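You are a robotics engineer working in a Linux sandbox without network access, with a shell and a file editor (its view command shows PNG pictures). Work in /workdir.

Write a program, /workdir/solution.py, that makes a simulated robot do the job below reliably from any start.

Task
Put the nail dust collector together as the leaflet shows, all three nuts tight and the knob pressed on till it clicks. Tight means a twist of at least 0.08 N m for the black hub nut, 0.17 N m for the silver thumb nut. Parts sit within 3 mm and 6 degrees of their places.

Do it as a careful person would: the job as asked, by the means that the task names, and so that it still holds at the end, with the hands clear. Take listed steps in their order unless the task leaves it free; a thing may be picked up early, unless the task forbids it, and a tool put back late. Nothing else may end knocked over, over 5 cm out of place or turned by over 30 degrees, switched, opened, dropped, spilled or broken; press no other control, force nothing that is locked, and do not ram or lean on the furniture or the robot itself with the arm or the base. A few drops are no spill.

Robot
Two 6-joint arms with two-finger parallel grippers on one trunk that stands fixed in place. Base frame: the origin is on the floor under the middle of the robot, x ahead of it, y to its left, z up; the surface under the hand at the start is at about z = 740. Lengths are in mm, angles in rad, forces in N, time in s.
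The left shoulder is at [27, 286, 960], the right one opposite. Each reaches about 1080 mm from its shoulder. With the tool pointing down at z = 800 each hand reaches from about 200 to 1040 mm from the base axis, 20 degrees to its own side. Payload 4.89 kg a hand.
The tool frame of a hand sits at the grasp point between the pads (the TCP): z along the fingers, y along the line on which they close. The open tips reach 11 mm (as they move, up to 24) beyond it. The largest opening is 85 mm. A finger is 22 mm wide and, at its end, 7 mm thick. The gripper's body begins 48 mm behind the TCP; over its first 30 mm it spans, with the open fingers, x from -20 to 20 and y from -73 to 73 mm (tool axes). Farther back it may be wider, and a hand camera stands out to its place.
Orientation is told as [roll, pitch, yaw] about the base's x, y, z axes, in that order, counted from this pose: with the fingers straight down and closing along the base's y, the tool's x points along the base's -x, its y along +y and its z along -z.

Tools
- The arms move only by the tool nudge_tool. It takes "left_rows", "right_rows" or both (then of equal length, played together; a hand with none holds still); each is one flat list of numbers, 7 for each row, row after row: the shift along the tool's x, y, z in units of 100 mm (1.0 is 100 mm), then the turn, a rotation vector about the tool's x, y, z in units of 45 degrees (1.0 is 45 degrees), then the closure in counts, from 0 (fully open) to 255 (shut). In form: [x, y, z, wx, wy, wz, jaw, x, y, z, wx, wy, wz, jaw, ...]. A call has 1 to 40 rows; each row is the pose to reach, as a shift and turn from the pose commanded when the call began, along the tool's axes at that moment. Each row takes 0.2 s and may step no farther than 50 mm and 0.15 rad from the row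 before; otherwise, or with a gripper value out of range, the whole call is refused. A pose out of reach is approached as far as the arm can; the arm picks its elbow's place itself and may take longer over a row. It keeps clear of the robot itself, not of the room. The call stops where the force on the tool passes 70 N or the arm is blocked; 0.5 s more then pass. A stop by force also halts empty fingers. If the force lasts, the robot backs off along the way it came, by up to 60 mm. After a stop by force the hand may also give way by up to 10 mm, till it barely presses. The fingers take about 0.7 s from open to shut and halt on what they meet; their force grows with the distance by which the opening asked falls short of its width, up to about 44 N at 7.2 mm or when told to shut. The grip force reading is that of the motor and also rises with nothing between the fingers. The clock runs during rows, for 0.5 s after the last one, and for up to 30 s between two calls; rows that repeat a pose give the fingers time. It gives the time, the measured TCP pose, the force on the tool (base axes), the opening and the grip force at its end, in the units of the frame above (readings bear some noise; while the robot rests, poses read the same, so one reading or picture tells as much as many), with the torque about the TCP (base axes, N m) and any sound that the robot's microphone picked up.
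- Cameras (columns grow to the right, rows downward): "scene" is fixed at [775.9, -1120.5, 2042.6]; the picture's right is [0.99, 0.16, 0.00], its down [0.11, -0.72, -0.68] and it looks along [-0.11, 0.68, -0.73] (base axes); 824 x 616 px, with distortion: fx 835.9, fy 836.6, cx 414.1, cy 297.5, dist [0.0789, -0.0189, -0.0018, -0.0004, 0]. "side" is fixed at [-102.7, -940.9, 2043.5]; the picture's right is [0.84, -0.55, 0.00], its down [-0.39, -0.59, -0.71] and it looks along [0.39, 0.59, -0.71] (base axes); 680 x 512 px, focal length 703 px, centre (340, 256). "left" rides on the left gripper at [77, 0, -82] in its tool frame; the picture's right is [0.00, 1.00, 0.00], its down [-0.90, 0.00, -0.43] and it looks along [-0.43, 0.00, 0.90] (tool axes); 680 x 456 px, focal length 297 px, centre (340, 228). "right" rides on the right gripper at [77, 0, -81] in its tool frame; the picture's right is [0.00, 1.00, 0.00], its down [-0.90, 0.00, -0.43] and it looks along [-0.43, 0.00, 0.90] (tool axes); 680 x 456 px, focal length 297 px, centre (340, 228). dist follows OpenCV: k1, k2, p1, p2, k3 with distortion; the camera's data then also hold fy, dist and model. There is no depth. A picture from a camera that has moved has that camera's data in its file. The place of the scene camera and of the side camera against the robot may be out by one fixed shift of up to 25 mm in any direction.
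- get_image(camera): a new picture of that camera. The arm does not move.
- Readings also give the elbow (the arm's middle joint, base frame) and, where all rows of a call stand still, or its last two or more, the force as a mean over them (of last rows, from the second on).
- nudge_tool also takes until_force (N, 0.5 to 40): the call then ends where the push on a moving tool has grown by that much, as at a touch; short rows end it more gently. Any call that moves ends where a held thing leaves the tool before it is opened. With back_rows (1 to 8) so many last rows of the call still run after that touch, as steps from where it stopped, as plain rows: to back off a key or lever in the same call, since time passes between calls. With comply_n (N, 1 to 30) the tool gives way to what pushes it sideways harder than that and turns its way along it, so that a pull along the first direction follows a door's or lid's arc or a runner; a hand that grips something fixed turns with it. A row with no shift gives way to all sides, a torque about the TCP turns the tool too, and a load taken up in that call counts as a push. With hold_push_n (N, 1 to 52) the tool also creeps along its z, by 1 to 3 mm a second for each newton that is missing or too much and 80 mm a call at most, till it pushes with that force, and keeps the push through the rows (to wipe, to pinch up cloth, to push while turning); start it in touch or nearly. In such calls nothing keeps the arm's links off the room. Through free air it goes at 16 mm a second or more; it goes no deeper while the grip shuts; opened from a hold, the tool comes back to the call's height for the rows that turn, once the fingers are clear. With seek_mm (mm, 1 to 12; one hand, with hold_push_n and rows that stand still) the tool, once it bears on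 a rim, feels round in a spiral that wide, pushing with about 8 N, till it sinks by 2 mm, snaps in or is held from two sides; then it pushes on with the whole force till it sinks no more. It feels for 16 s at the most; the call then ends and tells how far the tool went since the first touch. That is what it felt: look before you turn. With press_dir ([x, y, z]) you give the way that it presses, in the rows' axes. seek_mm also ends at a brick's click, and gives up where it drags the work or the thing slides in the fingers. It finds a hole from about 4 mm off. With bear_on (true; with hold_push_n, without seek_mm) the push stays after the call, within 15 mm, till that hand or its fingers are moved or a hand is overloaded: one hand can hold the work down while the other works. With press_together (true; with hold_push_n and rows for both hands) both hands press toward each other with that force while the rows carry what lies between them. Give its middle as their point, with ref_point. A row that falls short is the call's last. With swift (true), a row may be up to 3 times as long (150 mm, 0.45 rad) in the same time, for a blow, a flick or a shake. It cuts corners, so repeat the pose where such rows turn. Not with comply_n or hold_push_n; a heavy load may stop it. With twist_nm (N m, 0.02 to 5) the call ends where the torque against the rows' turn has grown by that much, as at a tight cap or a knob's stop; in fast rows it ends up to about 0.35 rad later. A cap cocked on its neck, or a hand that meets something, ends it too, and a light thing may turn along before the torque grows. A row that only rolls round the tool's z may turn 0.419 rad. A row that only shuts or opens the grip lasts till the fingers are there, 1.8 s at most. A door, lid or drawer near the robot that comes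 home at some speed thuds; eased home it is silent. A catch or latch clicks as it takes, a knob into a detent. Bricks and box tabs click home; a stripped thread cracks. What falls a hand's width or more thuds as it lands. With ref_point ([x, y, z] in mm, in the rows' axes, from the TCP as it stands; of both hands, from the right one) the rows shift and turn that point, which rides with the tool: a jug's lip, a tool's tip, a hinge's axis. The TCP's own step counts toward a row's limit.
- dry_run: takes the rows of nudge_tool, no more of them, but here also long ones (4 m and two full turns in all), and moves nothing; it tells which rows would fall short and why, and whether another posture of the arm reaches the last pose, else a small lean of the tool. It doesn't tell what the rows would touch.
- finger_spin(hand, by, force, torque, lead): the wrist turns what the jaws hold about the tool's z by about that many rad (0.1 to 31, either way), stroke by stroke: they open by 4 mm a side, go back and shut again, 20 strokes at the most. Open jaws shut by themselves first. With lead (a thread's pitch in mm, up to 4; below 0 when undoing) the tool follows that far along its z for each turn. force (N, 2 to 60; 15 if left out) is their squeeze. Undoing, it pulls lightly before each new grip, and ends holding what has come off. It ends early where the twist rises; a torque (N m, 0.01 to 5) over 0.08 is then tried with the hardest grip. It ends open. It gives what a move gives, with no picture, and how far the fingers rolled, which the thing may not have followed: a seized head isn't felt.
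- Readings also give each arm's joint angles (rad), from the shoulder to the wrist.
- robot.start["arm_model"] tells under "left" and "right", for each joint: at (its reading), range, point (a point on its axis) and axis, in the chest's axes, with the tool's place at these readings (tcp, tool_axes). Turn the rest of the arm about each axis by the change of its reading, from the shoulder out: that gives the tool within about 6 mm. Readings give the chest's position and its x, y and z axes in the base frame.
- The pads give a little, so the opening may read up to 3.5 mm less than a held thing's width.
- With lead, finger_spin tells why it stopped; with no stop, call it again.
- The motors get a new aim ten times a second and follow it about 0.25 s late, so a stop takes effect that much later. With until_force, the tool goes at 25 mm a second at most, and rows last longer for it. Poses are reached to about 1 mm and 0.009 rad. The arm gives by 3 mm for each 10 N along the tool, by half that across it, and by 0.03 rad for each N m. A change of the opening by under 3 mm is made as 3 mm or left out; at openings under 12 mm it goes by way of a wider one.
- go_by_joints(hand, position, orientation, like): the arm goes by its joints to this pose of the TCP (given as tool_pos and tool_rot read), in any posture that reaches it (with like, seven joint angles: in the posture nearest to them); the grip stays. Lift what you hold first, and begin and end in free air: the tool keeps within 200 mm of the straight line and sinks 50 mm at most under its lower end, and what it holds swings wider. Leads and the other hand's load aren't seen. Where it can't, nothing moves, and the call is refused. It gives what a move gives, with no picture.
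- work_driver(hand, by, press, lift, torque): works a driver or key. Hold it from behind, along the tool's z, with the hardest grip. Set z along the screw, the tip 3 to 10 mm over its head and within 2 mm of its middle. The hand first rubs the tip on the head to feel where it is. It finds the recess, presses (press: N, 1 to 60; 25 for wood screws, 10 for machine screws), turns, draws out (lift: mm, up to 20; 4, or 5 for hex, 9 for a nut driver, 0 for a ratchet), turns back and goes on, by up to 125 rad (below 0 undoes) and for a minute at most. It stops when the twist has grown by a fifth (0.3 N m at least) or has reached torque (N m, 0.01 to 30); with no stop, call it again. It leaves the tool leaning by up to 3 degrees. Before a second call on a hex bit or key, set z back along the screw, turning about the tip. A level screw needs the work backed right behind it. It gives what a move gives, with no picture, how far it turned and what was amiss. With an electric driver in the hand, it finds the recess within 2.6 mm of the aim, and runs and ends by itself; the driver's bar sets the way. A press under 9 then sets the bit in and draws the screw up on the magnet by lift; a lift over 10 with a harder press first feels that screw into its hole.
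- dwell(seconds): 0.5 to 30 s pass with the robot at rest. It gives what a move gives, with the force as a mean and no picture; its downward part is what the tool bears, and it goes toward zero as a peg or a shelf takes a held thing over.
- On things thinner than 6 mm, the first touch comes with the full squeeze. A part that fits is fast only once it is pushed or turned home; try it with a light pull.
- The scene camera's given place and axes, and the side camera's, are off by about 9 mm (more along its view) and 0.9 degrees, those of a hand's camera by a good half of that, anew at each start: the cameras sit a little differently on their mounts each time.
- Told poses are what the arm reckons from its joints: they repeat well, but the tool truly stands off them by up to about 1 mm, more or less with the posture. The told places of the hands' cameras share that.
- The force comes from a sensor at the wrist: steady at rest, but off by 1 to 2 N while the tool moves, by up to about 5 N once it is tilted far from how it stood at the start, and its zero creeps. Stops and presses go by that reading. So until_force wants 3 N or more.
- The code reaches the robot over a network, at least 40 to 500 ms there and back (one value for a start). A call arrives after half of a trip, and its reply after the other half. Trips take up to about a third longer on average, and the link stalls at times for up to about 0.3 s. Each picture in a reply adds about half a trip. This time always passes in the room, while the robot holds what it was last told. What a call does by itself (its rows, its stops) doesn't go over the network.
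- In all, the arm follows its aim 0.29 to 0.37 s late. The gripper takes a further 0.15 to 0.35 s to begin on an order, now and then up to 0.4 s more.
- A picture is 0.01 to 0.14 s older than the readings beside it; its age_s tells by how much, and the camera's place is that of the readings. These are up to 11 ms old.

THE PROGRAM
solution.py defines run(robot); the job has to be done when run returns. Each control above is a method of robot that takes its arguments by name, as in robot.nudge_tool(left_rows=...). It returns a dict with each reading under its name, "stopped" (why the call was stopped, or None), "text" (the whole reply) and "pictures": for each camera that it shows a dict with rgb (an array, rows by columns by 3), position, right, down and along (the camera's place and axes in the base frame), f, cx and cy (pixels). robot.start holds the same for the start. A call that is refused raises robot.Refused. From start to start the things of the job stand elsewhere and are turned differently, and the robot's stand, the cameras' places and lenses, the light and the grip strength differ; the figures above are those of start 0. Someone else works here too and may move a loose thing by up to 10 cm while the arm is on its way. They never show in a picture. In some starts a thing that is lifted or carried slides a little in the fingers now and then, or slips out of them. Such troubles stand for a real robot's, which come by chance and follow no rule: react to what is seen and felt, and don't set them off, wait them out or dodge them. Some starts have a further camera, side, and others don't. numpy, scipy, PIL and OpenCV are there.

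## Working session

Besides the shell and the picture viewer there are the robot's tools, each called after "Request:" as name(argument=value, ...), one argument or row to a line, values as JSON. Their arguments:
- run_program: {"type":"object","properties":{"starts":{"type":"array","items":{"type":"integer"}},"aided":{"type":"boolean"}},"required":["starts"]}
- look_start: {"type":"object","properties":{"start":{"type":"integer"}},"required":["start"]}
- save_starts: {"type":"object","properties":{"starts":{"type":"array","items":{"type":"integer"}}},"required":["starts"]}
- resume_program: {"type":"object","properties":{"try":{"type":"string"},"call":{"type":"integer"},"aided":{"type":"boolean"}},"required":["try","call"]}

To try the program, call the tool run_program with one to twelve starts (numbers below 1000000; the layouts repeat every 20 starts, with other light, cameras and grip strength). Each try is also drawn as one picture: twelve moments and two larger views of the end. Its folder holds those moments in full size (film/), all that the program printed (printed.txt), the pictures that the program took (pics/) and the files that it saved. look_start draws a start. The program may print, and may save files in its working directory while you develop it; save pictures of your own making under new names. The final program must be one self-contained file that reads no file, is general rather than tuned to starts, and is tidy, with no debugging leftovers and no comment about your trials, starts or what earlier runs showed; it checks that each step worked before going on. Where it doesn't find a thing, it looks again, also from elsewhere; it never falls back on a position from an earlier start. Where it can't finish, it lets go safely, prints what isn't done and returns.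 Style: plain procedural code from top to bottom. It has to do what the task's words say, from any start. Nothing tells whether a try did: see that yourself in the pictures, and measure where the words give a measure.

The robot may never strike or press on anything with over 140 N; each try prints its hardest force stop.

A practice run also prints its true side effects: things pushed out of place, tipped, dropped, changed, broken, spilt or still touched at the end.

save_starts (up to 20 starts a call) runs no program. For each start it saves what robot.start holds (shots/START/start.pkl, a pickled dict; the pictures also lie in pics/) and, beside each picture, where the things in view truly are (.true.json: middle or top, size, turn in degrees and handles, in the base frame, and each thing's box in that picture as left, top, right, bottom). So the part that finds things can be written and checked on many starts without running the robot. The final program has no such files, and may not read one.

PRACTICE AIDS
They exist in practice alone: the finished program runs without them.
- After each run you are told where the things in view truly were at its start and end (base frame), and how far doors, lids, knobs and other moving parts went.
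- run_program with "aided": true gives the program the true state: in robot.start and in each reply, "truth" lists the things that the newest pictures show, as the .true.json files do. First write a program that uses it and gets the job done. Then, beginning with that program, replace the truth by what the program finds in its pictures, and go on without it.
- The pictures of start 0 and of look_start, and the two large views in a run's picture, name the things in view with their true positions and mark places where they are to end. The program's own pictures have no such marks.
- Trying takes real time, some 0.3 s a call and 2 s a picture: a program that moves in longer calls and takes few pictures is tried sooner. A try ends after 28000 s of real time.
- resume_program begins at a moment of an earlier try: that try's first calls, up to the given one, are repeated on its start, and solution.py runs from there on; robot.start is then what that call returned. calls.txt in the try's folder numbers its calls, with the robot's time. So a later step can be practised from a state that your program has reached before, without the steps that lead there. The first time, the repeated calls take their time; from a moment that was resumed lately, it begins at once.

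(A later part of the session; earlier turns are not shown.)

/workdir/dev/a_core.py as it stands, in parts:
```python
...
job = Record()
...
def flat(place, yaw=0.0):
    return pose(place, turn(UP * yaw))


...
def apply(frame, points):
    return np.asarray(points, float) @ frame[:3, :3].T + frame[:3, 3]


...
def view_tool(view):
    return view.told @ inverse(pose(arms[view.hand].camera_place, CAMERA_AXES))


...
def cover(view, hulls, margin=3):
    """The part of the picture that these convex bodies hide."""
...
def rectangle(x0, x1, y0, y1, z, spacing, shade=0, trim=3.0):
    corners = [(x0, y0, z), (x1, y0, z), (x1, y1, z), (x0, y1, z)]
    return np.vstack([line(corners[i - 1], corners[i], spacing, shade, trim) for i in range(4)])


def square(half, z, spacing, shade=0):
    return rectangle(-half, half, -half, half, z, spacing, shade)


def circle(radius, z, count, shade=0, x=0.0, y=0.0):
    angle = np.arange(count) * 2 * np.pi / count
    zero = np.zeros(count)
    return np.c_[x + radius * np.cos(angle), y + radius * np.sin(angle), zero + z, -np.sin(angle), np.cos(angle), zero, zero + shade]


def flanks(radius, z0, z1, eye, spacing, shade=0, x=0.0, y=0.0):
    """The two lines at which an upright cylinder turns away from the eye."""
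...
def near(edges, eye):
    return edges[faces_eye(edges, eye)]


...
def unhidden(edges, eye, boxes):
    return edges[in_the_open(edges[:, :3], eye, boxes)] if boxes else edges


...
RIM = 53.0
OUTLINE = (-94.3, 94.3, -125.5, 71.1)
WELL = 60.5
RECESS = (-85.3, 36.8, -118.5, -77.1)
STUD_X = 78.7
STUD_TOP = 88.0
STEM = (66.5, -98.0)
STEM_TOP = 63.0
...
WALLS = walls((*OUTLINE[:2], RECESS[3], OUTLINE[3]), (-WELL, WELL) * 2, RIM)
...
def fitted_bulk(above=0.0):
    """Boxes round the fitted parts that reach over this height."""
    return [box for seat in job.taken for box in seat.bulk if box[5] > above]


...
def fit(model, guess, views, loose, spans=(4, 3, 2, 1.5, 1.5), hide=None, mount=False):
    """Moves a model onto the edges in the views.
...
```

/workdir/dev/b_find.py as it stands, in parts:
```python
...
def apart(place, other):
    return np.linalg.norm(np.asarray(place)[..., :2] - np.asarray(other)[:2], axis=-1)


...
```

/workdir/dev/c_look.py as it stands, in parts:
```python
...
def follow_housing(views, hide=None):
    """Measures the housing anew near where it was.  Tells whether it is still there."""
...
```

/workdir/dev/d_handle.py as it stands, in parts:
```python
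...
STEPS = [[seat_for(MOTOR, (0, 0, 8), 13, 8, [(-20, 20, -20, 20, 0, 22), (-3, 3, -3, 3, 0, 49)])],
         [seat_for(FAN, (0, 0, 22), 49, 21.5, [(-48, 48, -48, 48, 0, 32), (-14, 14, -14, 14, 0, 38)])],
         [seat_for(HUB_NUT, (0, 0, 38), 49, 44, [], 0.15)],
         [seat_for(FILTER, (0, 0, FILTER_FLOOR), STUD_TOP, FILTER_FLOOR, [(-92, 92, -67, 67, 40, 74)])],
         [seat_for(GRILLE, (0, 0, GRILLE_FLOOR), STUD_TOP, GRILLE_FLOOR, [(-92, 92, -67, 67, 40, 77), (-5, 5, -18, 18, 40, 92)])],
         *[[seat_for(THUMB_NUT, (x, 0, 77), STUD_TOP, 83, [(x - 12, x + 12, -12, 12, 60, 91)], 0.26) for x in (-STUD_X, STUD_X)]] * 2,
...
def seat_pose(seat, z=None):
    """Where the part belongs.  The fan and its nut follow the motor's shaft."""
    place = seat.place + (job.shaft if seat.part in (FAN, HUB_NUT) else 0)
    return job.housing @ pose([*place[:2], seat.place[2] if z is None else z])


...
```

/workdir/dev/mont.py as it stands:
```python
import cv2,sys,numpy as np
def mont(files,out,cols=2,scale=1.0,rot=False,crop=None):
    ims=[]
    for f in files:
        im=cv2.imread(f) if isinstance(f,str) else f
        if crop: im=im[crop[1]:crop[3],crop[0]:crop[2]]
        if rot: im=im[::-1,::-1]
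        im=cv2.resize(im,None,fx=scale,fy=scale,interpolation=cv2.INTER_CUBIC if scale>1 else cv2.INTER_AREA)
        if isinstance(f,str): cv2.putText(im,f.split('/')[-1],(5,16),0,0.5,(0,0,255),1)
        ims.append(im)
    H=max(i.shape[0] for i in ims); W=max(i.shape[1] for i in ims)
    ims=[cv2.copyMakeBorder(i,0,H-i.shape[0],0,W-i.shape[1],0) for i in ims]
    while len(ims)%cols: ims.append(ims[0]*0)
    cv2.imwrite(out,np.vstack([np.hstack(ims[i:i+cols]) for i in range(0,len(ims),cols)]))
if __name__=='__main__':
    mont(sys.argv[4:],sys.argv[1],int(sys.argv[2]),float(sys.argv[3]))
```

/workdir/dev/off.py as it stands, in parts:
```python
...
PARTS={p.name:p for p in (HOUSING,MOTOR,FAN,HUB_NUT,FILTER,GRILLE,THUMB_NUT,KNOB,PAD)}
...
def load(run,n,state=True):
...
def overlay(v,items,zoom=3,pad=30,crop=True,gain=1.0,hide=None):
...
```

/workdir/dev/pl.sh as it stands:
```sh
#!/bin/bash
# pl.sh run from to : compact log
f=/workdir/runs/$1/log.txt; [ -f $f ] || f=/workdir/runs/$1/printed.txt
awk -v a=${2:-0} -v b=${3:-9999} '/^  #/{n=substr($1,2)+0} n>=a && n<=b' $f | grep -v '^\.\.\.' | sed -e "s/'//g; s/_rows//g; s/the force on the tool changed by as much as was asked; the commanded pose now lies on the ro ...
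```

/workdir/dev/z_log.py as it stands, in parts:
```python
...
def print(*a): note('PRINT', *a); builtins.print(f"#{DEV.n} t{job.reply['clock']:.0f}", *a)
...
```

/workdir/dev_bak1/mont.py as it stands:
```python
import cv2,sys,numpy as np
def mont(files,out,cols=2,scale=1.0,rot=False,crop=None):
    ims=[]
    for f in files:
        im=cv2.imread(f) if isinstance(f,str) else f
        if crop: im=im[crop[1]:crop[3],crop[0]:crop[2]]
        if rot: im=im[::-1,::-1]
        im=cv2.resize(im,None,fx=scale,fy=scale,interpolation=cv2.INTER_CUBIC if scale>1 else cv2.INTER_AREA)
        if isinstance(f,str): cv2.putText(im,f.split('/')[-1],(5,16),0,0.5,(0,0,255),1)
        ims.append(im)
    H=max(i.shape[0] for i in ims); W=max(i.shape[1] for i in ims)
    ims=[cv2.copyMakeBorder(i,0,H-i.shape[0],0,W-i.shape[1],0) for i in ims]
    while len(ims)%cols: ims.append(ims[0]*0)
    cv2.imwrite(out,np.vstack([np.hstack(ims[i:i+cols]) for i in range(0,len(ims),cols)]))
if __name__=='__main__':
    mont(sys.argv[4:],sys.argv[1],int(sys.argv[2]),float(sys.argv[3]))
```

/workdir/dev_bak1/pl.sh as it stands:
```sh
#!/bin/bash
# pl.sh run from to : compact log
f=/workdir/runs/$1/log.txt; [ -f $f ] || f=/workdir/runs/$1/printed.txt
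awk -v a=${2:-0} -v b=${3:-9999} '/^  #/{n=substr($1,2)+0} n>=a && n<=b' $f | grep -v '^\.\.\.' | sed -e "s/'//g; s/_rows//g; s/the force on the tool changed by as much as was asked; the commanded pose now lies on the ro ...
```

```bash
cd /workdir && for s in 41 44 48 50 55 56 57 58 59 67; do echo "== $s"; awk '/^STEP/{p=($2=="pad"); if(p)print} p&&/^try|^housing|^slid|^taken|^confirm|TRUE|^level|PRINT/' runs/010_start$s/log.txt | sed -e 's/  */ /g; s/\[ /[/g; s/ \]/]/g; s/ tilt 0.0//; s/.*TRUE/TRUE/; s/seen \[[^]]*\]//' | grep -v "^housing alone" | uniq | head -26 | cut -c1-100; done | head -190
```

```text
== 41
STEP pad 341
TRUE [833.0, -165.0, 764.0] yaw -90.0 tilt 0
level [832.71 -164.75 746.96] yaw 90.3 0.81
TRUE [833.0, -165.0, 764.0] yaw -90.0 tilt 0
taken [-0.4 0. 43.11]  [-0.11 -0.15 42.91] yaw -180.0 tilt 179.8 -0.40
TRUE [654.0, 67.0, 862.0] yaw -88.0 tilt 0
slid [-0. -0. 0.4] [653.42 67.09 845.28] yaw 92.4 tilt 0.1 0.63
housing [753.29 47.27 740.63] yaw -87.1 0.79
TRUE [654.0, 67.0, 822.0] yaw -87.0 tilt 0
slid [0. -0. 0.4] [654.14 66.72 804.37] yaw 92.9 tilt 0.5 0.60
housing [753.47 47.31 740.88] yaw -87.2 0.69
try 0.0 0.0 left 3.8 of 6.0 F [-0.4 0.3 0.4] [-24.23 -98. 50.8] yaw 179.9 tilt 0.3 0.00
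try 0.9 0.0 left 3.6 of 6.0 F [0.2 -0.7 1.7] [-23.33 -98.05 50.6] yaw 179.9 tilt 0.3 0.00
try 0.5 0.8 left 3.8 of 6.0 F [-0.2 -0.2 1.6] [-23.43 -98.14 50.8] yaw 179.9 tilt 0.3 0.00
try -0.4 0.8 left 5.6 of 6.0 F [-0.3 0.8 0.6] [-24.46 -97.74 52.6] yaw 179.8 tilt 0.2 0.00
try -0.9 0.0 left 3.9 of 6.0 F [-1.1 0.2 2.] [-24.57 -97.99 50.9] yaw 179.9 tilt 0.2 0.00
try -0.5 -0.8 left 2.0 of 6.0 F [-0.7 0.9 -0.3] [-24.74 -99.09 49.] yaw 179.6 tilt 0.4 0.00
TRUE [653.0, 68.0, 803.0] yaw -88.0 tilt 0
housing [752.33 46.74 741.63] yaw -87.3 0.59
confirm [-24.62 -97.95 47.08] yaw -0.1 tilt 0.7 0.77
PRINT pad: fitted
PRINT The dust collector is put together.
PRINT real 3964 cpu 25
== 44
STEP pad 683
TRUE [871.0, -75.0, 763.0] yaw -113.0 tilt 9
TRUE [872.0, -75.0, 763.0] yaw -113.0 tilt 9
taken [4.05 0. 42.69]  [3.97 0.22 41.68] yaw -0.1 tilt 171.2 -0.20
TRUE [635.0, 194.0, 863.0] yaw -101.0 tilt 1
slid [0. 0. 0.] [635.54 194.34 847.49] yaw 79.1 tilt 0.4 0.58
housing [727. 150.49 743.] yaw -100.7 0.91
TRUE [635.0, 192.0, 822.0] yaw -100.0 tilt 1
slid [0. 0. 0.] [635.36 192.04 806.74] yaw 79.6 tilt 0.4 0.62
housing [726.64 150.03 742.98] yaw -100.6 0.82
try 0.0 0.0 left 2.6 of 6.0 F [-0.6 0.6 -0.4] [-24.64 -98.4 49.55] yaw 179.8 tilt 0.3 0.00
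TRUE [633.0, 192.0, 803.0] yaw -101.0 tilt 0
housing [726.67 151.74 742.25] yaw -100.7 0.65
confirm [-23.75 -99.4 48.38] yaw 0.2 tilt 2.7 0.73
PRINT pad: fitted
PRINT The dust collector is put together.
PRINT real 5799 cpu 45
== 48
STEP pad 342
TRUE [874.0, -153.0, 763.0] yaw -63.0 tilt 8
taken [7.77 0. 41.78]  [7.69 0.14 41.17] yaw -179.9 tilt 162.7 -0.10
TRUE [714.0, -436.0, 756.0] yaw 0.0 tilt 0
level [713.99 -435.98 739.44] yaw -0.0 1.00
TRUE [714.0, -436.0, 757.0] yaw 0.0 tilt 0
taken [-0.06 0. 43.16]  [-0.15 -0.02 43.16] yaw -0.0 tilt 179.8 -0.10
TRUE [671.0, 129.0, 863.0] yaw -3.0 tilt 0
slid [0. -0. 0.4] [671.2 128.9 846.38] yaw -2.8 tilt 0.1 0.58
housing [641.08 32.45 741.76] yaw 177.3 0.91
TRUE [670.0, 130.0, 822.0] yaw -3.0 tilt 0
slid [0. -0. 0.4] [670.35 129.5 804.81] yaw -2.8 tilt 0.1 0.54
housing [640.89 32.36 741.78] yaw 177.4 0.80
try 0.0 0.0 left 1.8 of 6.0 F [0.2 1.4 0.] [-25.33 -98.31 48.8] yaw 179.7 tilt 0.2 0.00
TRUE [670.0, 130.0, 803.0] yaw -3.0 tilt 0
housing [641.86 32.12 740.93] yaw 177.4 0.71
confirm [-24.07 -97.38 47.14] yaw -0.6 tilt 2.6 0.84
PRINT pad: fitted
PRINT The dust collector is put together.
PRINT real 3919 cpu 30
== 50
STEP pad 314
TRUE [823.0, -120.0, 763.0] yaw 62.0 tilt 8
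taken [-0.07 0. 43.]  [-0.38 -0.11 43.11] yaw 0.1 tilt 180.0 0.20
TRUE [582.0, 92.0, 863.0] yaw 89.0 tilt 2
slid [-0. 0. 0.] [581.24 92.38 845.79] yaw 88.4 tilt 0.1 0.66
housing [679.34 64.48 740.95] yaw -92.0 0.84
TRUE [583.0, 92.0, 822.0] yaw 88.0 tilt 2
slid [-0. 0. 0.] [582.59 92.33 805.1] yaw 87.9 tilt 0.1 0.54
housing [679.21 64.34 741.15] yaw -91.8 0.81
try 0.0 0.0 left 2.9 of 6.0 F [-2.2 -0.9 1.] [-24.2 -98.71 49.89] yaw 179.7 tilt 0.2 0.00
TRUE [582.0, 92.0, 803.0] yaw 88.0 tilt 0
housing [678.03 65.82 742.12] yaw -91.7 0.67
confirm [-22.93 -98.37 46.84] yaw -0.0 tilt 1.5 0.93
PRINT pad: fitted
PRINT The dust collector is put together.
PRINT real 3844 cpu 24
== 55
STEP pad 331
TRUE [765.0, -144.0, 764.0] yaw -103.0 tilt 14
taken [0.19 0. 43.22]  [-0.04 0.11 42.73] yaw -0.1 tilt 179.8 0.10
TRUE [572.0, 58.0, 863.0] yaw 100.0 tilt 1
slid [-0. 0. 0.] [573.08 56.54 846.1] yaw -80.5 tilt 0.3 0.66
housing [674.59 48.96 741.16] yaw -80.5 0.68
TRUE [573.0, 59.0, 822.0] yaw 100.0 tilt 1
slid [-0. 0. 0.] [573.98 57.33 805.71] yaw -80.5 tilt 0.3 0.63
housing [675.71 48.93 740.34] yaw -79.9 0.67
try 0.0 0.0 left 6.1 of 6.0 F [0.2 -0.4 0.7] [-24.57 -98.01 53.11] yaw -0.0 tilt 0.4 0.00
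try 0.9 0.0 left 5.9 of 6.0 F [0.7 0. 1.6] [-23.51 -98.24 52.91] yaw 0.0 tilt 0.1 0.00
try 0.5 0.8 left 5.6 of 6.0 F [0.6 -0.4 1.1] [-24.09 -97.55 52.61] yaw -0.1 tilt 0.4 0.00
try -0.4 0.8 left 6.0 of 6.0 F [0. 0.1 1.9] [-24.6 -97.4 53.01] yaw -0.1 tilt 0.3 0.00
try -0.9 0.0 left 5.0 of 6.0 F [-0.9 1.4 1.4] [-25.48 -98.06 52.01] yaw -0.1 tilt 0.3 0.00
try -0.5 -0.8 left 5.5 of 6.0 F [-0.3 0. 0.4] [-25.07 -98.64 52.51] yaw -0.2 tilt 0.3 0.00
try 0.5 -0.8 left 5.5 of 6.0 F [0.1 0.3 0.7] [-23.53 -98.63 52.51] yaw -0.2 tilt 0.2 0.00
try 1.8 0.0 left 5.4 of 6.0 F [0.3 0.7 1.8] [-22.53 -98.1 52.41] yaw -0.2 tilt 0.2 0.00
try 1.5 1.1 left 5.4 of 6.0 F [-0.7 0.6 1.2] [-22.65 -97.06 52.41] yaw -0.2 tilt 0.2 0.00
try 0.6 1.7 left 5.3 of 6.0 F [-0.6 0. 1.7] [-23.52 -97.42 52.31] yaw -0.2 tilt 0.2 0.00
try -0.6 1.7 left 5.1 of 6.0 F [-0.8 0.2 1.7] [-24.85 -97.48 52.11] yaw -0.2 tilt 0.2 0.00
try -1.5 1.1 left 3.3 of 6.0 F [-0.6 0.8 -0.5] [-26.34 -97.6 50.31] yaw -0.4 tilt 0.3 0.00
TRUE [574.0, 58.0, 803.0] yaw 100.0 tilt 0
housing [674.09 49.07 741.4] yaw -80.7 0.69
confirm [-23.47 -98.07 46.75] yaw -0.3 tilt 2.6 0.84
PRINT pad: fitted
PRINT The dust collector is put together.
== 56
STEP pad 319
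TRUE [754.0, -90.0, 764.0] yaw 70.0 tilt 0
level [754.55 -90.88 747.67] yaw 70.1 0.97
TRUE [754.0, -90.0, 765.0] yaw 70.0 tilt 0
taken [0.18 0. 43.23]  [0.01 -0.09 42.81] yaw 0.0 tilt 179.9 -0.20
TRUE [713.0, 116.0, 862.0] yaw 80.0 tilt 0
slid [-0. -0. 0.4] [713.84 115.06 846.7] yaw 80.1 0.64
housing [619.13 154.64 741.21] yaw 80.6 0.73
TRUE [711.0, 115.0, 822.0] yaw 81.0 tilt 0
slid [0. -0. 0.] [711.4 114.22 806.28] yaw 80.6 tilt 0.2 0.57
housing [620.13 154.64 740.81] yaw 80.2 0.62
try 0.0 0.0 left 0.2 of 6.0 F [1.1 1. 0.3] [-24.46 -99.03 47.2] yaw 0.2 tilt 0.2 0.00
TRUE [713.0, 115.0, 803.0] yaw 81.0 tilt 0
housing [619.98 154.51 741.35] yaw 80.5 0.72
confirm [-24.92 -96.72 48.76] yaw -0.1 tilt 3.5 0.71
PRINT pad: fitted
PRINT The dust collector is put together.
PRINT real 3906 cpu 23
== 57
STEP pad 341
TRUE [775.0, -154.0, 761.0] yaw 92.0 tilt 14
taken [-0.28 0. 43.15]  [-1.07 0.33 42.38] yaw -179.9 tilt 179.7 -0.20
TRUE [546.0, 96.0, 863.0] yaw 92.0 tilt 1
slid [-0. 0. 0.] [547.5 95.41 847.63] yaw 91.6 0.61
housing [647.16 74.54 741.2] yaw -88.5 0.81
TRUE [547.0, 96.0, 822.0] yaw 92.0 tilt 1
slid [-0. 0. 0.] [548.56 96.24 806.31] yaw 91.6 0.61
housing [645.71 75.03 742.33] yaw -88.5 0.74
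try 0.0 0.0 left 5.8 of 6.0 F [-0.2 -1.7 -0.7] [-23.88 -98.63 52.77] yaw -179.6 tilt 0.1 0.00
try 0.9 0.0 left 2.4 of 6.0 F [-0.6 -0.5 0.2] [-23.86 -98.54 49.37] yaw -179.9 tilt 0.1 0.00
TRUE [546.0, 96.0, 803.0] yaw 92.0 tilt 0
housing [645.26 74.14 742.85] yaw -88.4 0.71
confirm [-24.73 -98.63 47.31] yaw 0.1 tilt 2.6 0.92
PRINT pad: fitted
PRINT The dust collector is put together.
PRINT real 3956 cpu 24
== 58
STEP pad 343
TRUE [833.0, -215.0, 764.0] yaw -90.0 tilt 0
level [832.68 -214.77 746.73] yaw 89.7 0.94
TRUE [833.0, -215.0, 764.0] yaw -90.0 tilt 0
taken [0.06 0. 43.06]  [0.45 0.28 42.97] yaw 0.1 tilt 179.7 -0.20
TRUE [660.0, 12.0, 862.0] yaw 99.0 tilt 0
slid [0. 0. 0.] [659.86 12.32 844.92] yaw -81.2 tilt 0.3 0.66
housing [761.05 2.48 740.57] yaw -80.9 0.76
TRUE [660.0, 12.0, 822.0] yaw 100.0 tilt 0
slid [0. 0. 0.] [659.98 11.71 804.42] yaw -80.7 tilt 0.3 0.60
housing [761.28 3.15 740.4] yaw -80.7 0.80
try 0.0 0.0 left 2.3 of 6.0 F [-0.7 0.1 -0.2] [-23.92 -98.63 49.3] yaw -0.1 tilt 0.3 0.00
TRUE [660.0, 12.0, 803.0] yaw 99.0 tilt 0
housing [760.15 2.16 741.69] yaw -81.1 0.75
confirm [-24.71 -98.59 47.02] yaw -0.6 tilt 2.5 0.92
PRINT pad: fitted
PRINT The dust collector is put together.
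PRINT real 3788 cpu 26
== 59
STEP pad 458
TRUE [783.0, -215.0, 764.0] yaw -90.0 tilt 0
level [783.9 -214.73 747.39] yaw 90.1 0.84
TRUE [783.0, -215.0, 764.0] yaw -90.0 tilt 0
taken [-0.33 0. 43.29]  [-0.2 0.14 43.54] yaw -179.8 tilt 179.8 -0.10
TRUE [698.0, -19.0, 862.0] yaw -81.0 tilt 0
slid [-0. 0. 0.] [698.91 -19.33 846.13] yaw 98.7 0.66
housing [598.92 -10.07 742.34] yaw 99.1 0.79
TRUE [699.0, -18.0, 822.0] yaw -81.0 tilt 0
slid [-0. 0. 0.] [699.62 -17.84 805.64] yaw 98.7 0.58
housing [598.41 -9.02 742.25] yaw 98.8 0.78
try 0.0 0.0 left -0.2 of 6.0 F [0.7 0. 0.8] [-24.04 -98.81 46.8] yaw 0.1 tilt 0.2 0.00
TRUE [699.0, -18.0, 803.0] yaw -81.0 tilt 0
housing [598.23 -10.61 740.72] yaw 98.7 0.69
confirm [-23.15 -96.95 47.35] yaw -0.3 tilt 6.5 0.76
PRINT pad: the pad is not seen in its place
TRUE [699.0, -18.0, 803.0] yaw -81.0 tilt 0
TRUE [699.0, -19.0, 804.0] yaw -81.0 tilt 0
taken [0.46 0. 43.26]  [0.08 0.62 44.43] yaw 179.3 tilt 179.4 1.30
TRUE [699.0, -19.0, 862.0] yaw -81.0 tilt 8
slid [0. 0. 0.] [699.3 -19.33 845.84] yaw 99.4 tilt 0.4 0.64
housing [598.75 -9.84 742.12] yaw 98.9 0.80
TRUE [700.0, -19.0, 821.0] yaw -80.0 tilt 8
slid [0. -0. 0.4] [699.74 -18.44 804.05] yaw 99.8 tilt 0.5 0.56
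housing [598.07 -9.05 742.1] yaw 98.7 0.78
try 0.0 0.0 left 5.5 of 6.0 F [0. -0.4 0.9] [-24.44 -98.88 52.53] yaw -0.1 tilt 0.3 0.00
```

```bash
cd /workdir && for p in motor fan hub thumb knob; do echo "=== $p"; for s in 41 44 48 50 51 55 56 57 58 59 65 67; do echo -n "$s: "; awk -v P=$p '/^STEP/{p=($2==P); if(p)printf "| "} p&&/^try/{printf "%s ", $5} p&&/^slid/{gsub(/[][]/," "); if ($4>1) printf "(slid %s) ", $4}' runs/010_start$s/log.txt; echo; done; done
```

```text
=== motor
41: | 2.4 
44: | 1.0 
48: | 2.0 
50: | 1.8 
51: | 1.6 
55: | 1.2 
56: | 2.3 
57: | 1.4 
58: | 2.1 
59: | 1.4 
65: | 1.6 
67: | (slid 5.6) 0.3 
=== fan
41: | (slid 1.6) 0.8 
44: | 0.5 
48: | 0.6 
50: | 0.7 
51: | 0.6 
55: | 0.3 
56: | 0.6 
57: | 0.5 
58: | 0.4 
59: | 0.3 
65: | 0.7 
67: | 0.3 
=== hub
41: | 0.1 
44: | 0.3 
48: | 0.4 
50: | 0.4 
51: | 
55: | -0.2 
56: | 0.1 
57: | 0.3 
58: | -0.1 
59: | 0.3 
65: | 0.4 
67: | -1.0 
=== thumb
41: | 0.0 | -0.1 
44: | -0.1 | 1.2 
48: | -0.1 | -0.1 
50: | 0.0 | -0.3 
51: 
55: | -0.2 | -0.5 
56: | 2.0 | 0.9 
57: | -0.1 | 0.8 
58: | -0.3 | -0.2 
59: | 1.7 | 2.5 
65: 
67: | 3.1 3.7 0.4 | (slid 7.2) -3.9 
=== knob
41: | 0.6 
44: | 6.3 5.9 5.6 0.9 
48: | 0.4 
50: | 0.5 
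51: 
55: | 0.4 
56: | 0.1 
57: | 7.4 7.9 8.0 8.2 7.2 6.2 5.7 7.8 7.9 8.0 7.8 7.8 7.7 4.7 -0.2 
58: | 0.0 
59: | 0.6 
65: 
67: | 0.8 
```

```bash
cd /workdir && awk '/^STEP/{p=($2=="knob"); if(p)print} p&&/^try|^housing|^slid|^taken|^confirm|TRUE|^level|^three|^five|^grip|PRINT/' runs/010_start57/log.txt | sed -e 's/  */ /g; s/\[ /[/g; s/ \]/]/g; s/ tilt 0.0//; s/.*TRUE/TRUE/' | uniq | cut -c1-130
```

```text
STEP knob 280
TRUE [544.0, -194.0, 756.0] yaw -83.0 tilt 0
three views [544.98 -194.03 748.49] yaw -0.0 tilt 1.6 0.95
level [545.2 -194.02 748.51] yaw -0.0 0.94
grip: blocked 0.0 (min 0.0) gap 39.0 final True in-hand pitch 0.00 [545.2 -194.02 777.64] yaw -0.0 tilt 180.0 0.00
TRUE [544.0, -194.0, 757.0] yaw -83.0 tilt 0
taken [0.1 0. 29.03] seen [-0.27 0.15 28.68] [-0.27 0.15 28.68] yaw -0.0 tilt 178.6 -0.50
TRUE [548.0, 4.0, 854.0] yaw -81.0 tilt 0
slid [-0. -0. 0.] [549.45 4.46 846.23] yaw 1.9 tilt 1.3 0.42
housing [646.12 76.44 741.82] yaw -87.1 0.60
housing alone [646.3 75.72 741.41] yaw -87.6 0.68
TRUE [550.0, 5.0, 824.0] yaw -80.0 tilt 0
slid [-0. 0. 0.] [551.82 4.84 816.25] yaw 2.5 tilt 1.3 0.40
housing [647.3 76.66 740.33] yaw -88.1 0.70
housing alone [647.33 76.72 740.2] yaw -88.2 0.78
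try 0.0 0.0 left 7.4 of 8.0 F [0.4 -0.2 0.1] [66.77 -97.83 62.4] yaw 90.2 tilt 0.2 0.00
try 0.9 0.0 left 7.9 of 8.0 F [0.2 0.1 0.8] [66.37 -96.91 62.9] yaw 90.2 tilt 0.1 0.00
try 0.5 0.8 left 8.0 of 8.0 F [-0.4 0.6 0.8] [65.53 -97.89 63.] yaw 90.2 tilt 0.1 0.00
try -0.4 0.8 left 8.2 of 8.0 F [-0.6 0.1 1.4] [65.82 -98.2 63.2] yaw 90.2 tilt 0.1 0.00
try -0.9 0.0 left 7.2 of 8.0 F [0.2 -0.6 0.1] [66.63 -98.82 62.2] yaw 90.2 tilt 0.2 0.00
try -0.5 -0.8 left 6.2 of 8.0 F [0. -0.2 0.7] [67.46 -98.15 61.2] yaw 90.2 tilt 0.2 0.00
try 0.5 -0.8 left 5.7 of 8.0 F [-0.6 -0.7 0.7] [68.16 -98.17 60.7] yaw 90.2 tilt 0.2 0.00
try 1.8 0.0 left 7.8 of 8.0 F [0. 0.1 0.7] [66.09 -96. 62.8] yaw 90.2 tilt 0.1 0.00
try 1.5 1.1 left 7.9 of 8.0 F [0. 0.3 1.4] [65.2 -96.68 62.9] yaw 90.2 tilt 0.2 0.00
try 0.6 1.7 left 8.0 of 8.0 F [0.1 0.4 1.1] [64.25 -97.25 63.] yaw 90.2 tilt 0.1 0.00
try -0.6 1.7 left 7.8 of 8.0 F [0.1 0.4 0.5] [64.93 -97.87 62.8] yaw 90.2 tilt 0.1 0.00
try -1.5 1.1 left 7.8 of 8.0 F [-0.2 0. 2.] [65.43 -98.88 62.8] yaw 90.2 tilt 0.2 0.00
try -1.8 0.0 left 7.7 of 8.0 F [0.5 0.3 0.4] [66.31 -99.51 62.7] yaw 90.2 tilt 0.2 0.00
try -1.5 -1.1 left 4.7 of 8.0 F [-0.2 0.8 -0.7] [68.34 -98.68 59.7] yaw 90.2 tilt 0.2 0.00
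try -1.5 -1.1 left -0.2 of 8.0 F [0.6 -4.1 8.9] [68.21 -98.62 54.8] yaw 90.2 tilt 0.2 0.00
TRUE [550.0, 5.0, 803.0] yaw -78.0 tilt 0
housing [646.71 74.22 741.28] yaw -88.5 0.75
housing alone [646.48 74.71 741.05] yaw -88.2 0.76
confirm [66.55 -98.07 55.01] yaw 0.0 tilt 0.7 0.94
PRINT knob: fitted
```

```bash
cd /workdir && bash dev/pl.sh 010_start57 280 345 60 | grep look; cat > dev/t22.py <<'EOF'
import sys
exec(open('/workdir/dev/off.py').read())
run=sys.argv[1]; ims=[]
for n in sys.argv[2:]:
    v=load(run,int(n))
    hide=cover(v,[apply(view_tool(v)@job.held.seat,job.held.part.hull)],6) if job.held else None
    follow_housing([v],hide)
    ims.append(overlay(v,[(housing_edges,job.housing)],zoom=2,crop=False,hide=hide))
mont(ims,'/workdir/dev/m1.png',1,1)
EOF
```

```text
 #280 look right TRUE [642.0,152.0,824.0] yaw -57.0 tilt 0 T
 #282 look right TRUE [544.0,-194.0,756.0] yaw -83.0 tilt 0
 #284 look right TRUE [544.0,-194.0,756.0] yaw -83.0 tilt 0
 #286 look right TRUE [544.0,-194.0,756.0] yaw -83.0 tilt 0
 #290 look right TRUE [544.0,-194.0,757.0] yaw -83.0 tilt 0
 #294 look right TRUE [548.0,4.0,854.0] yaw -81.0 tilt 0
 #296 look right TRUE [550.0,5.0,824.0] yaw -80.0 tilt 0
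 #339 look right TRUE [550.0,5.0,803.0] yaw -78.0 tilt 0
 #341 look right TRUE [550.0,5.0,803.0] yaw -78.0 tilt 0
 #343 look right TRUE [775.0,-154.0,761.0] yaw 92.0 tilt 14
 #345 look right TRUE [775.0,-154.0,761.0] yaw 92.0 tilt 14
```

```bash
cd /workdir && python3 dev/t22.py start57 294 296
```

```text
housing [646.12  76.44 741.82] yaw -87.1 tilt 0.0 0.60
housing alone [646.3   75.72 741.41] yaw -87.6 tilt 0.0 0.68
housing [647.3   76.66 740.33] yaw -88.1 tilt 0.0 0.70
housing alone [647.33  76.72 740.2 ] yaw -88.2 tilt 0.0 0.78
```

View /workdir/dev/m1.png

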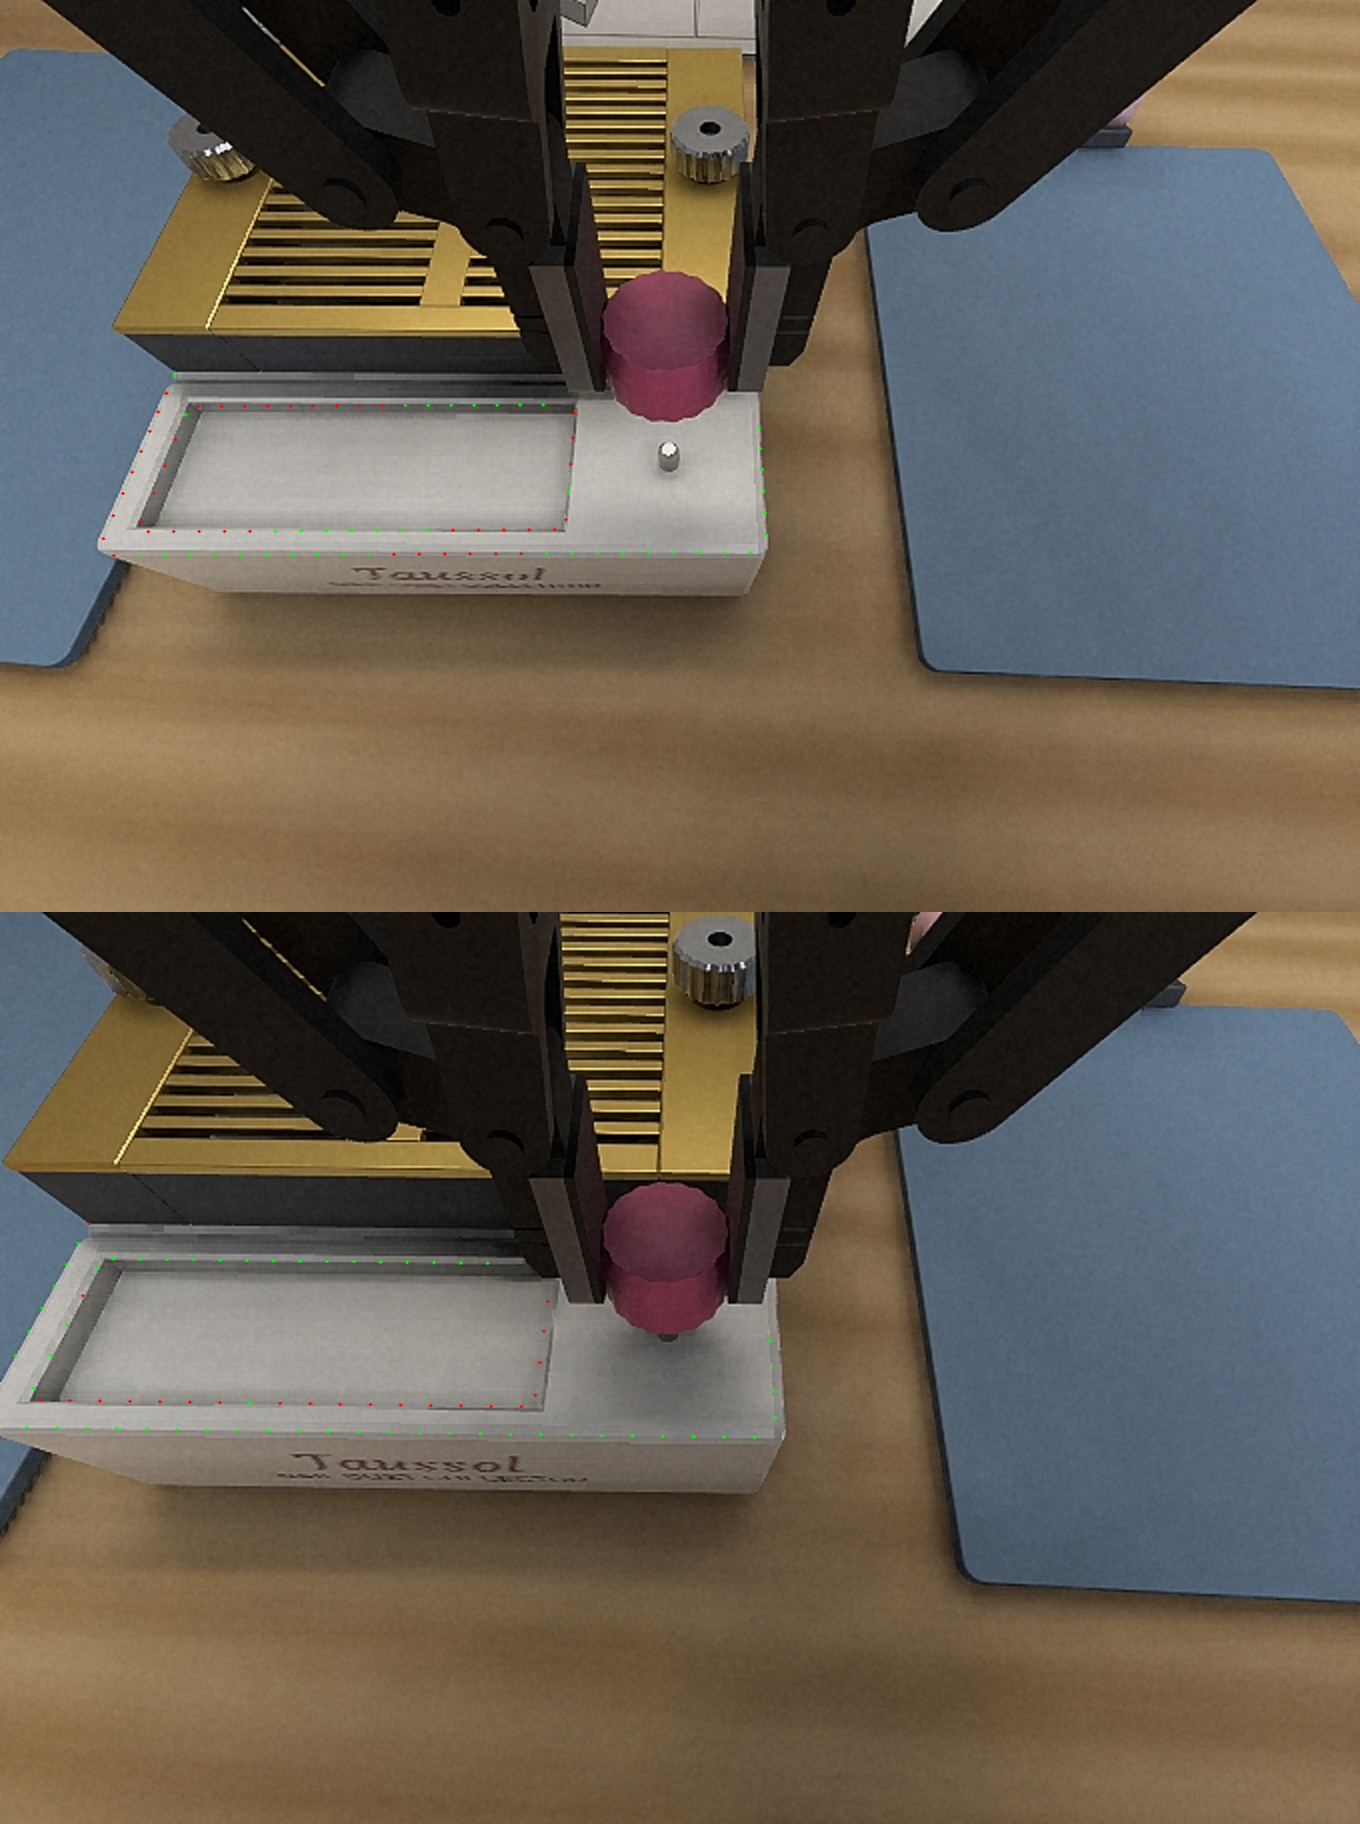

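```bash
cd /workdir && cat > dev/t23.py <<'EOF'
import sys
exec(open('/workdir/dev/off.py').read())
def trace(*a): pass
cases=[]
for d in sorted(glob.glob('/workdir/runs/010_*')):
    step=None; hov=[]; looks=[]
    for l in open(d+'/log.txt'):
        if l.startswith('STEP'): step=' '.join(l.split()[1:-1]); hov=[]
        elif ' look ' in l and l.startswith('  #'): looks.append(int(l.split()[0][1:]))
        elif l.startswith('taken'): hov=[]
        elif l.startswith('slid'): hov.append(looks[-1])
        elif l.startswith('confirm') and step in ('thumb nut','knob','pad') and hov: cases.append((d,step,hov,looks[-2:])); hov=[]
data=[]
for d,step,hov,conf in cases:
    vs=[load(d,n) for n in conf]; part=PARTS[step]
    seats=[s for st in STEPS for s in st if s.part is part and not any(s is t for t in job.taken)]
    tool=view_tool(vs[0])
    seat=min(seats,key=lambda s:apart(seat_pose(s)[:3,3],tool[:3,3]))
    f,s=fit(part.edges,seat_pose(seat),vs,(3,3,3,1e-3,1e-3,.05),(5,4,3,2,1.5,1.5))
    data.append((d,step,hov,seat,f))
orig=housing_edges
def variant(outline=7,recess=7,stem=0,studs=1):
    def model(eye):
        edges = [rectangle(*OUTLINE, RIM, outline, 1, 5), square(WELL, RIM, 7, -1), rectangle(*RECESS, RIM, recess, -1)]
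        for x in (-STUD_X, STUD_X):
            edges.append(flanks(3, 78, STUD_TOP - 1, eye, studs, 0, x))
        if stem: edges += [flanks(STEMR,RIM,STEM_TOP-1,eye,stem,0,*STEM), near(circle(STEMR,RIM,int(12/stem),-1,*STEM),eye)]
        return unhidden(np.vstack(edges), eye, WALLS + fitted_bulk())
    return model
STEMR=3
for name,kw in (('orig',{}),('recess3',dict(recess=3)),('recess3 stem',dict(recess=3,stem=.5)),('outline20 recess3 stem',dict(outline=20,recess=3,stem=.5)),('o20 r3 stem studs.4',dict(outline=20,recess=3,stem=.5,studs=.4))):
    housing_edges=variant(**kw); errs={}
    for d,step,hov,seat,f in data:
        h=None; row=[]
        for n in hov:
            v=load(d,n)
            if h is not None: job.housing=h
            hide=cover(v,[apply(view_tool(v)@job.held.seat,job.held.part.hull)],6)
            follow_housing([v],hide); h=job.housing
            row.append(apart(seat_pose(seat)[:3,3],f[:3,3]))
        errs.setdefault(step,[]).append(row)
    print(name)
    for k,e in errs.items(): print('  ',k,*[np.array(e)[:,i].round(1) for i in range(len(e[0]))])
EOF
python3 dev/t23.py
```

```text
orig
   thumb nut [0.2 0.7 0.1 0.5 0.2 0.2 0.4 0.3 0.1 0.3 1.3 0.3 0.8 0.3 0.3 0.4 0.8 0.3 0.4 0.5]
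   knob [0.3 0.5 0.6 0.2 0.4 0.2 0.5 0.3 0.5 0.3] [0.2 1.4 0.6 0.2 0.5 0.5 2.2 0.3 0.2 0.2]
   pad [1.5 0.3 0.8 1.3 1.  0.5 2.  1.2 0.8 2.8 0.7 2. ] [1.6 0.7 1.  0.8 1.5 1.  0.5 0.9 0.  2.1 0.7 0.1]
recess3
   thumb nut [0.1 0.5 0.2 0.5 0.2 0.2 0.4 0.3 0.4 0.4 1.4 0.3 0.7 0.2 0.3 0.4 0.7 0.2 0.4 0.5]
   knob [1.4 1.2 0.8 1.6 1.8 0.3 1.9 2.1 0.6 2.4] [1.5 2.4 0.7 2.1 1.7 0.6 1.9 2.4 0.2 2.1]
   pad [1.3 0.2 0.9 1.3 1.9 0.6 1.7 1.1 0.8 2.9 0.7 1.9] [1.6 0.7 1.  0.7 2.7 1.  0.5 0.9 1.  2.1 1.3 0.1]
recess3 stem
   thumb nut [0.2 0.4 0.1 0.5 0.2 0.5 0.3 0.6 0.  0.4 1.4 0.3 0.3 0.3 0.4 0.4 0.3 0.1 0.4 0.5]
   knob [0.2 0.4 0.4 0.1 0.4 0.5 0.1 0.4 0.2 0.2] [1.5 2.3 0.7 2.  1.7 0.7 1.4 1.8 0.2 2.1]
   pad [1.3 0.2 0.9 1.3 1.9 0.6 1.7 1.1 0.8 2.9 0.7 1.9] [1.6 0.7 1.  0.7 2.7 1.  0.5 0.9 1.  2.1 1.3 0.1]
outline20 recess3 stem
   thumb nut [0.2 0.3 0.1 0.5 0.2 0.5 0.3 1.3 0.  0.4 1.4 0.4 0.3 0.3 0.4 0.5 0.5 0.3 0.4 0.5]
   knob [0.2 0.5 0.4 0.  0.3 0.5 0.1 0.5 0.2 0.3] [1.6 2.6 0.8 2.1 1.6 0.7 1.9 2.4 0.8 1.9]
   pad [1.1 0.2 0.9 1.3 1.  0.5 2.5 0.4 0.7 2.9 0.9 2.1] [1.5 0.7 1.  0.8 1.1 1.  1.3 1.2 1.  2.1 1.6 2.3]
o20 r3 stem studs.4
   thumb nut [0.2 1.  0.1 0.5 0.2 0.4 0.3 0.5 0.  0.4 0.9 0.4 0.2 0.3 0.3 0.5 0.8 0.3 0.4 0.5]
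   knob [0.2 0.5 0.4 0.  0.3 0.5 0.1 0.5 0.2 0.3] [1.6 2.6 0.8 2.1 1.6 0.7 1.9 2.4 0.8 1.9]
   pad [1.1 0.2 0.9 1.3 1.  0.5 2.5 0.4 0.7 2.9 0.9 2.1] [1.5 0.7 1.  0.8 1.1 1.  1.3 1.2 1.  2.1 1.6 2.3]
```

```bash
cd /workdir && cat > dev/t24.py <<'EOF'
import sys
exec(open('/workdir/dev/off.py').read())
run='start57'
vs=[load(run,n) for n in (294,296)]
H=flat([646.48,74.71,741.05],np.radians(-88.2))
def m(eye): return np.vstack([rectangle(*OUTLINE,RIM,7,1,5),rectangle(*RECESS,RIM,5,-1),flanks(3,RIM,62,eye,2,0,*STEM)])
ims=[]
for v in vs:
    im=overlay(v,[(m,H)],zoom=4,crop=False)
    ims.append(im[600:1250,0:1650])
mont(ims,'/workdir/dev/m1.png',1,1)
EOF
python3 dev/t24.py
```

```text
(no output)
```

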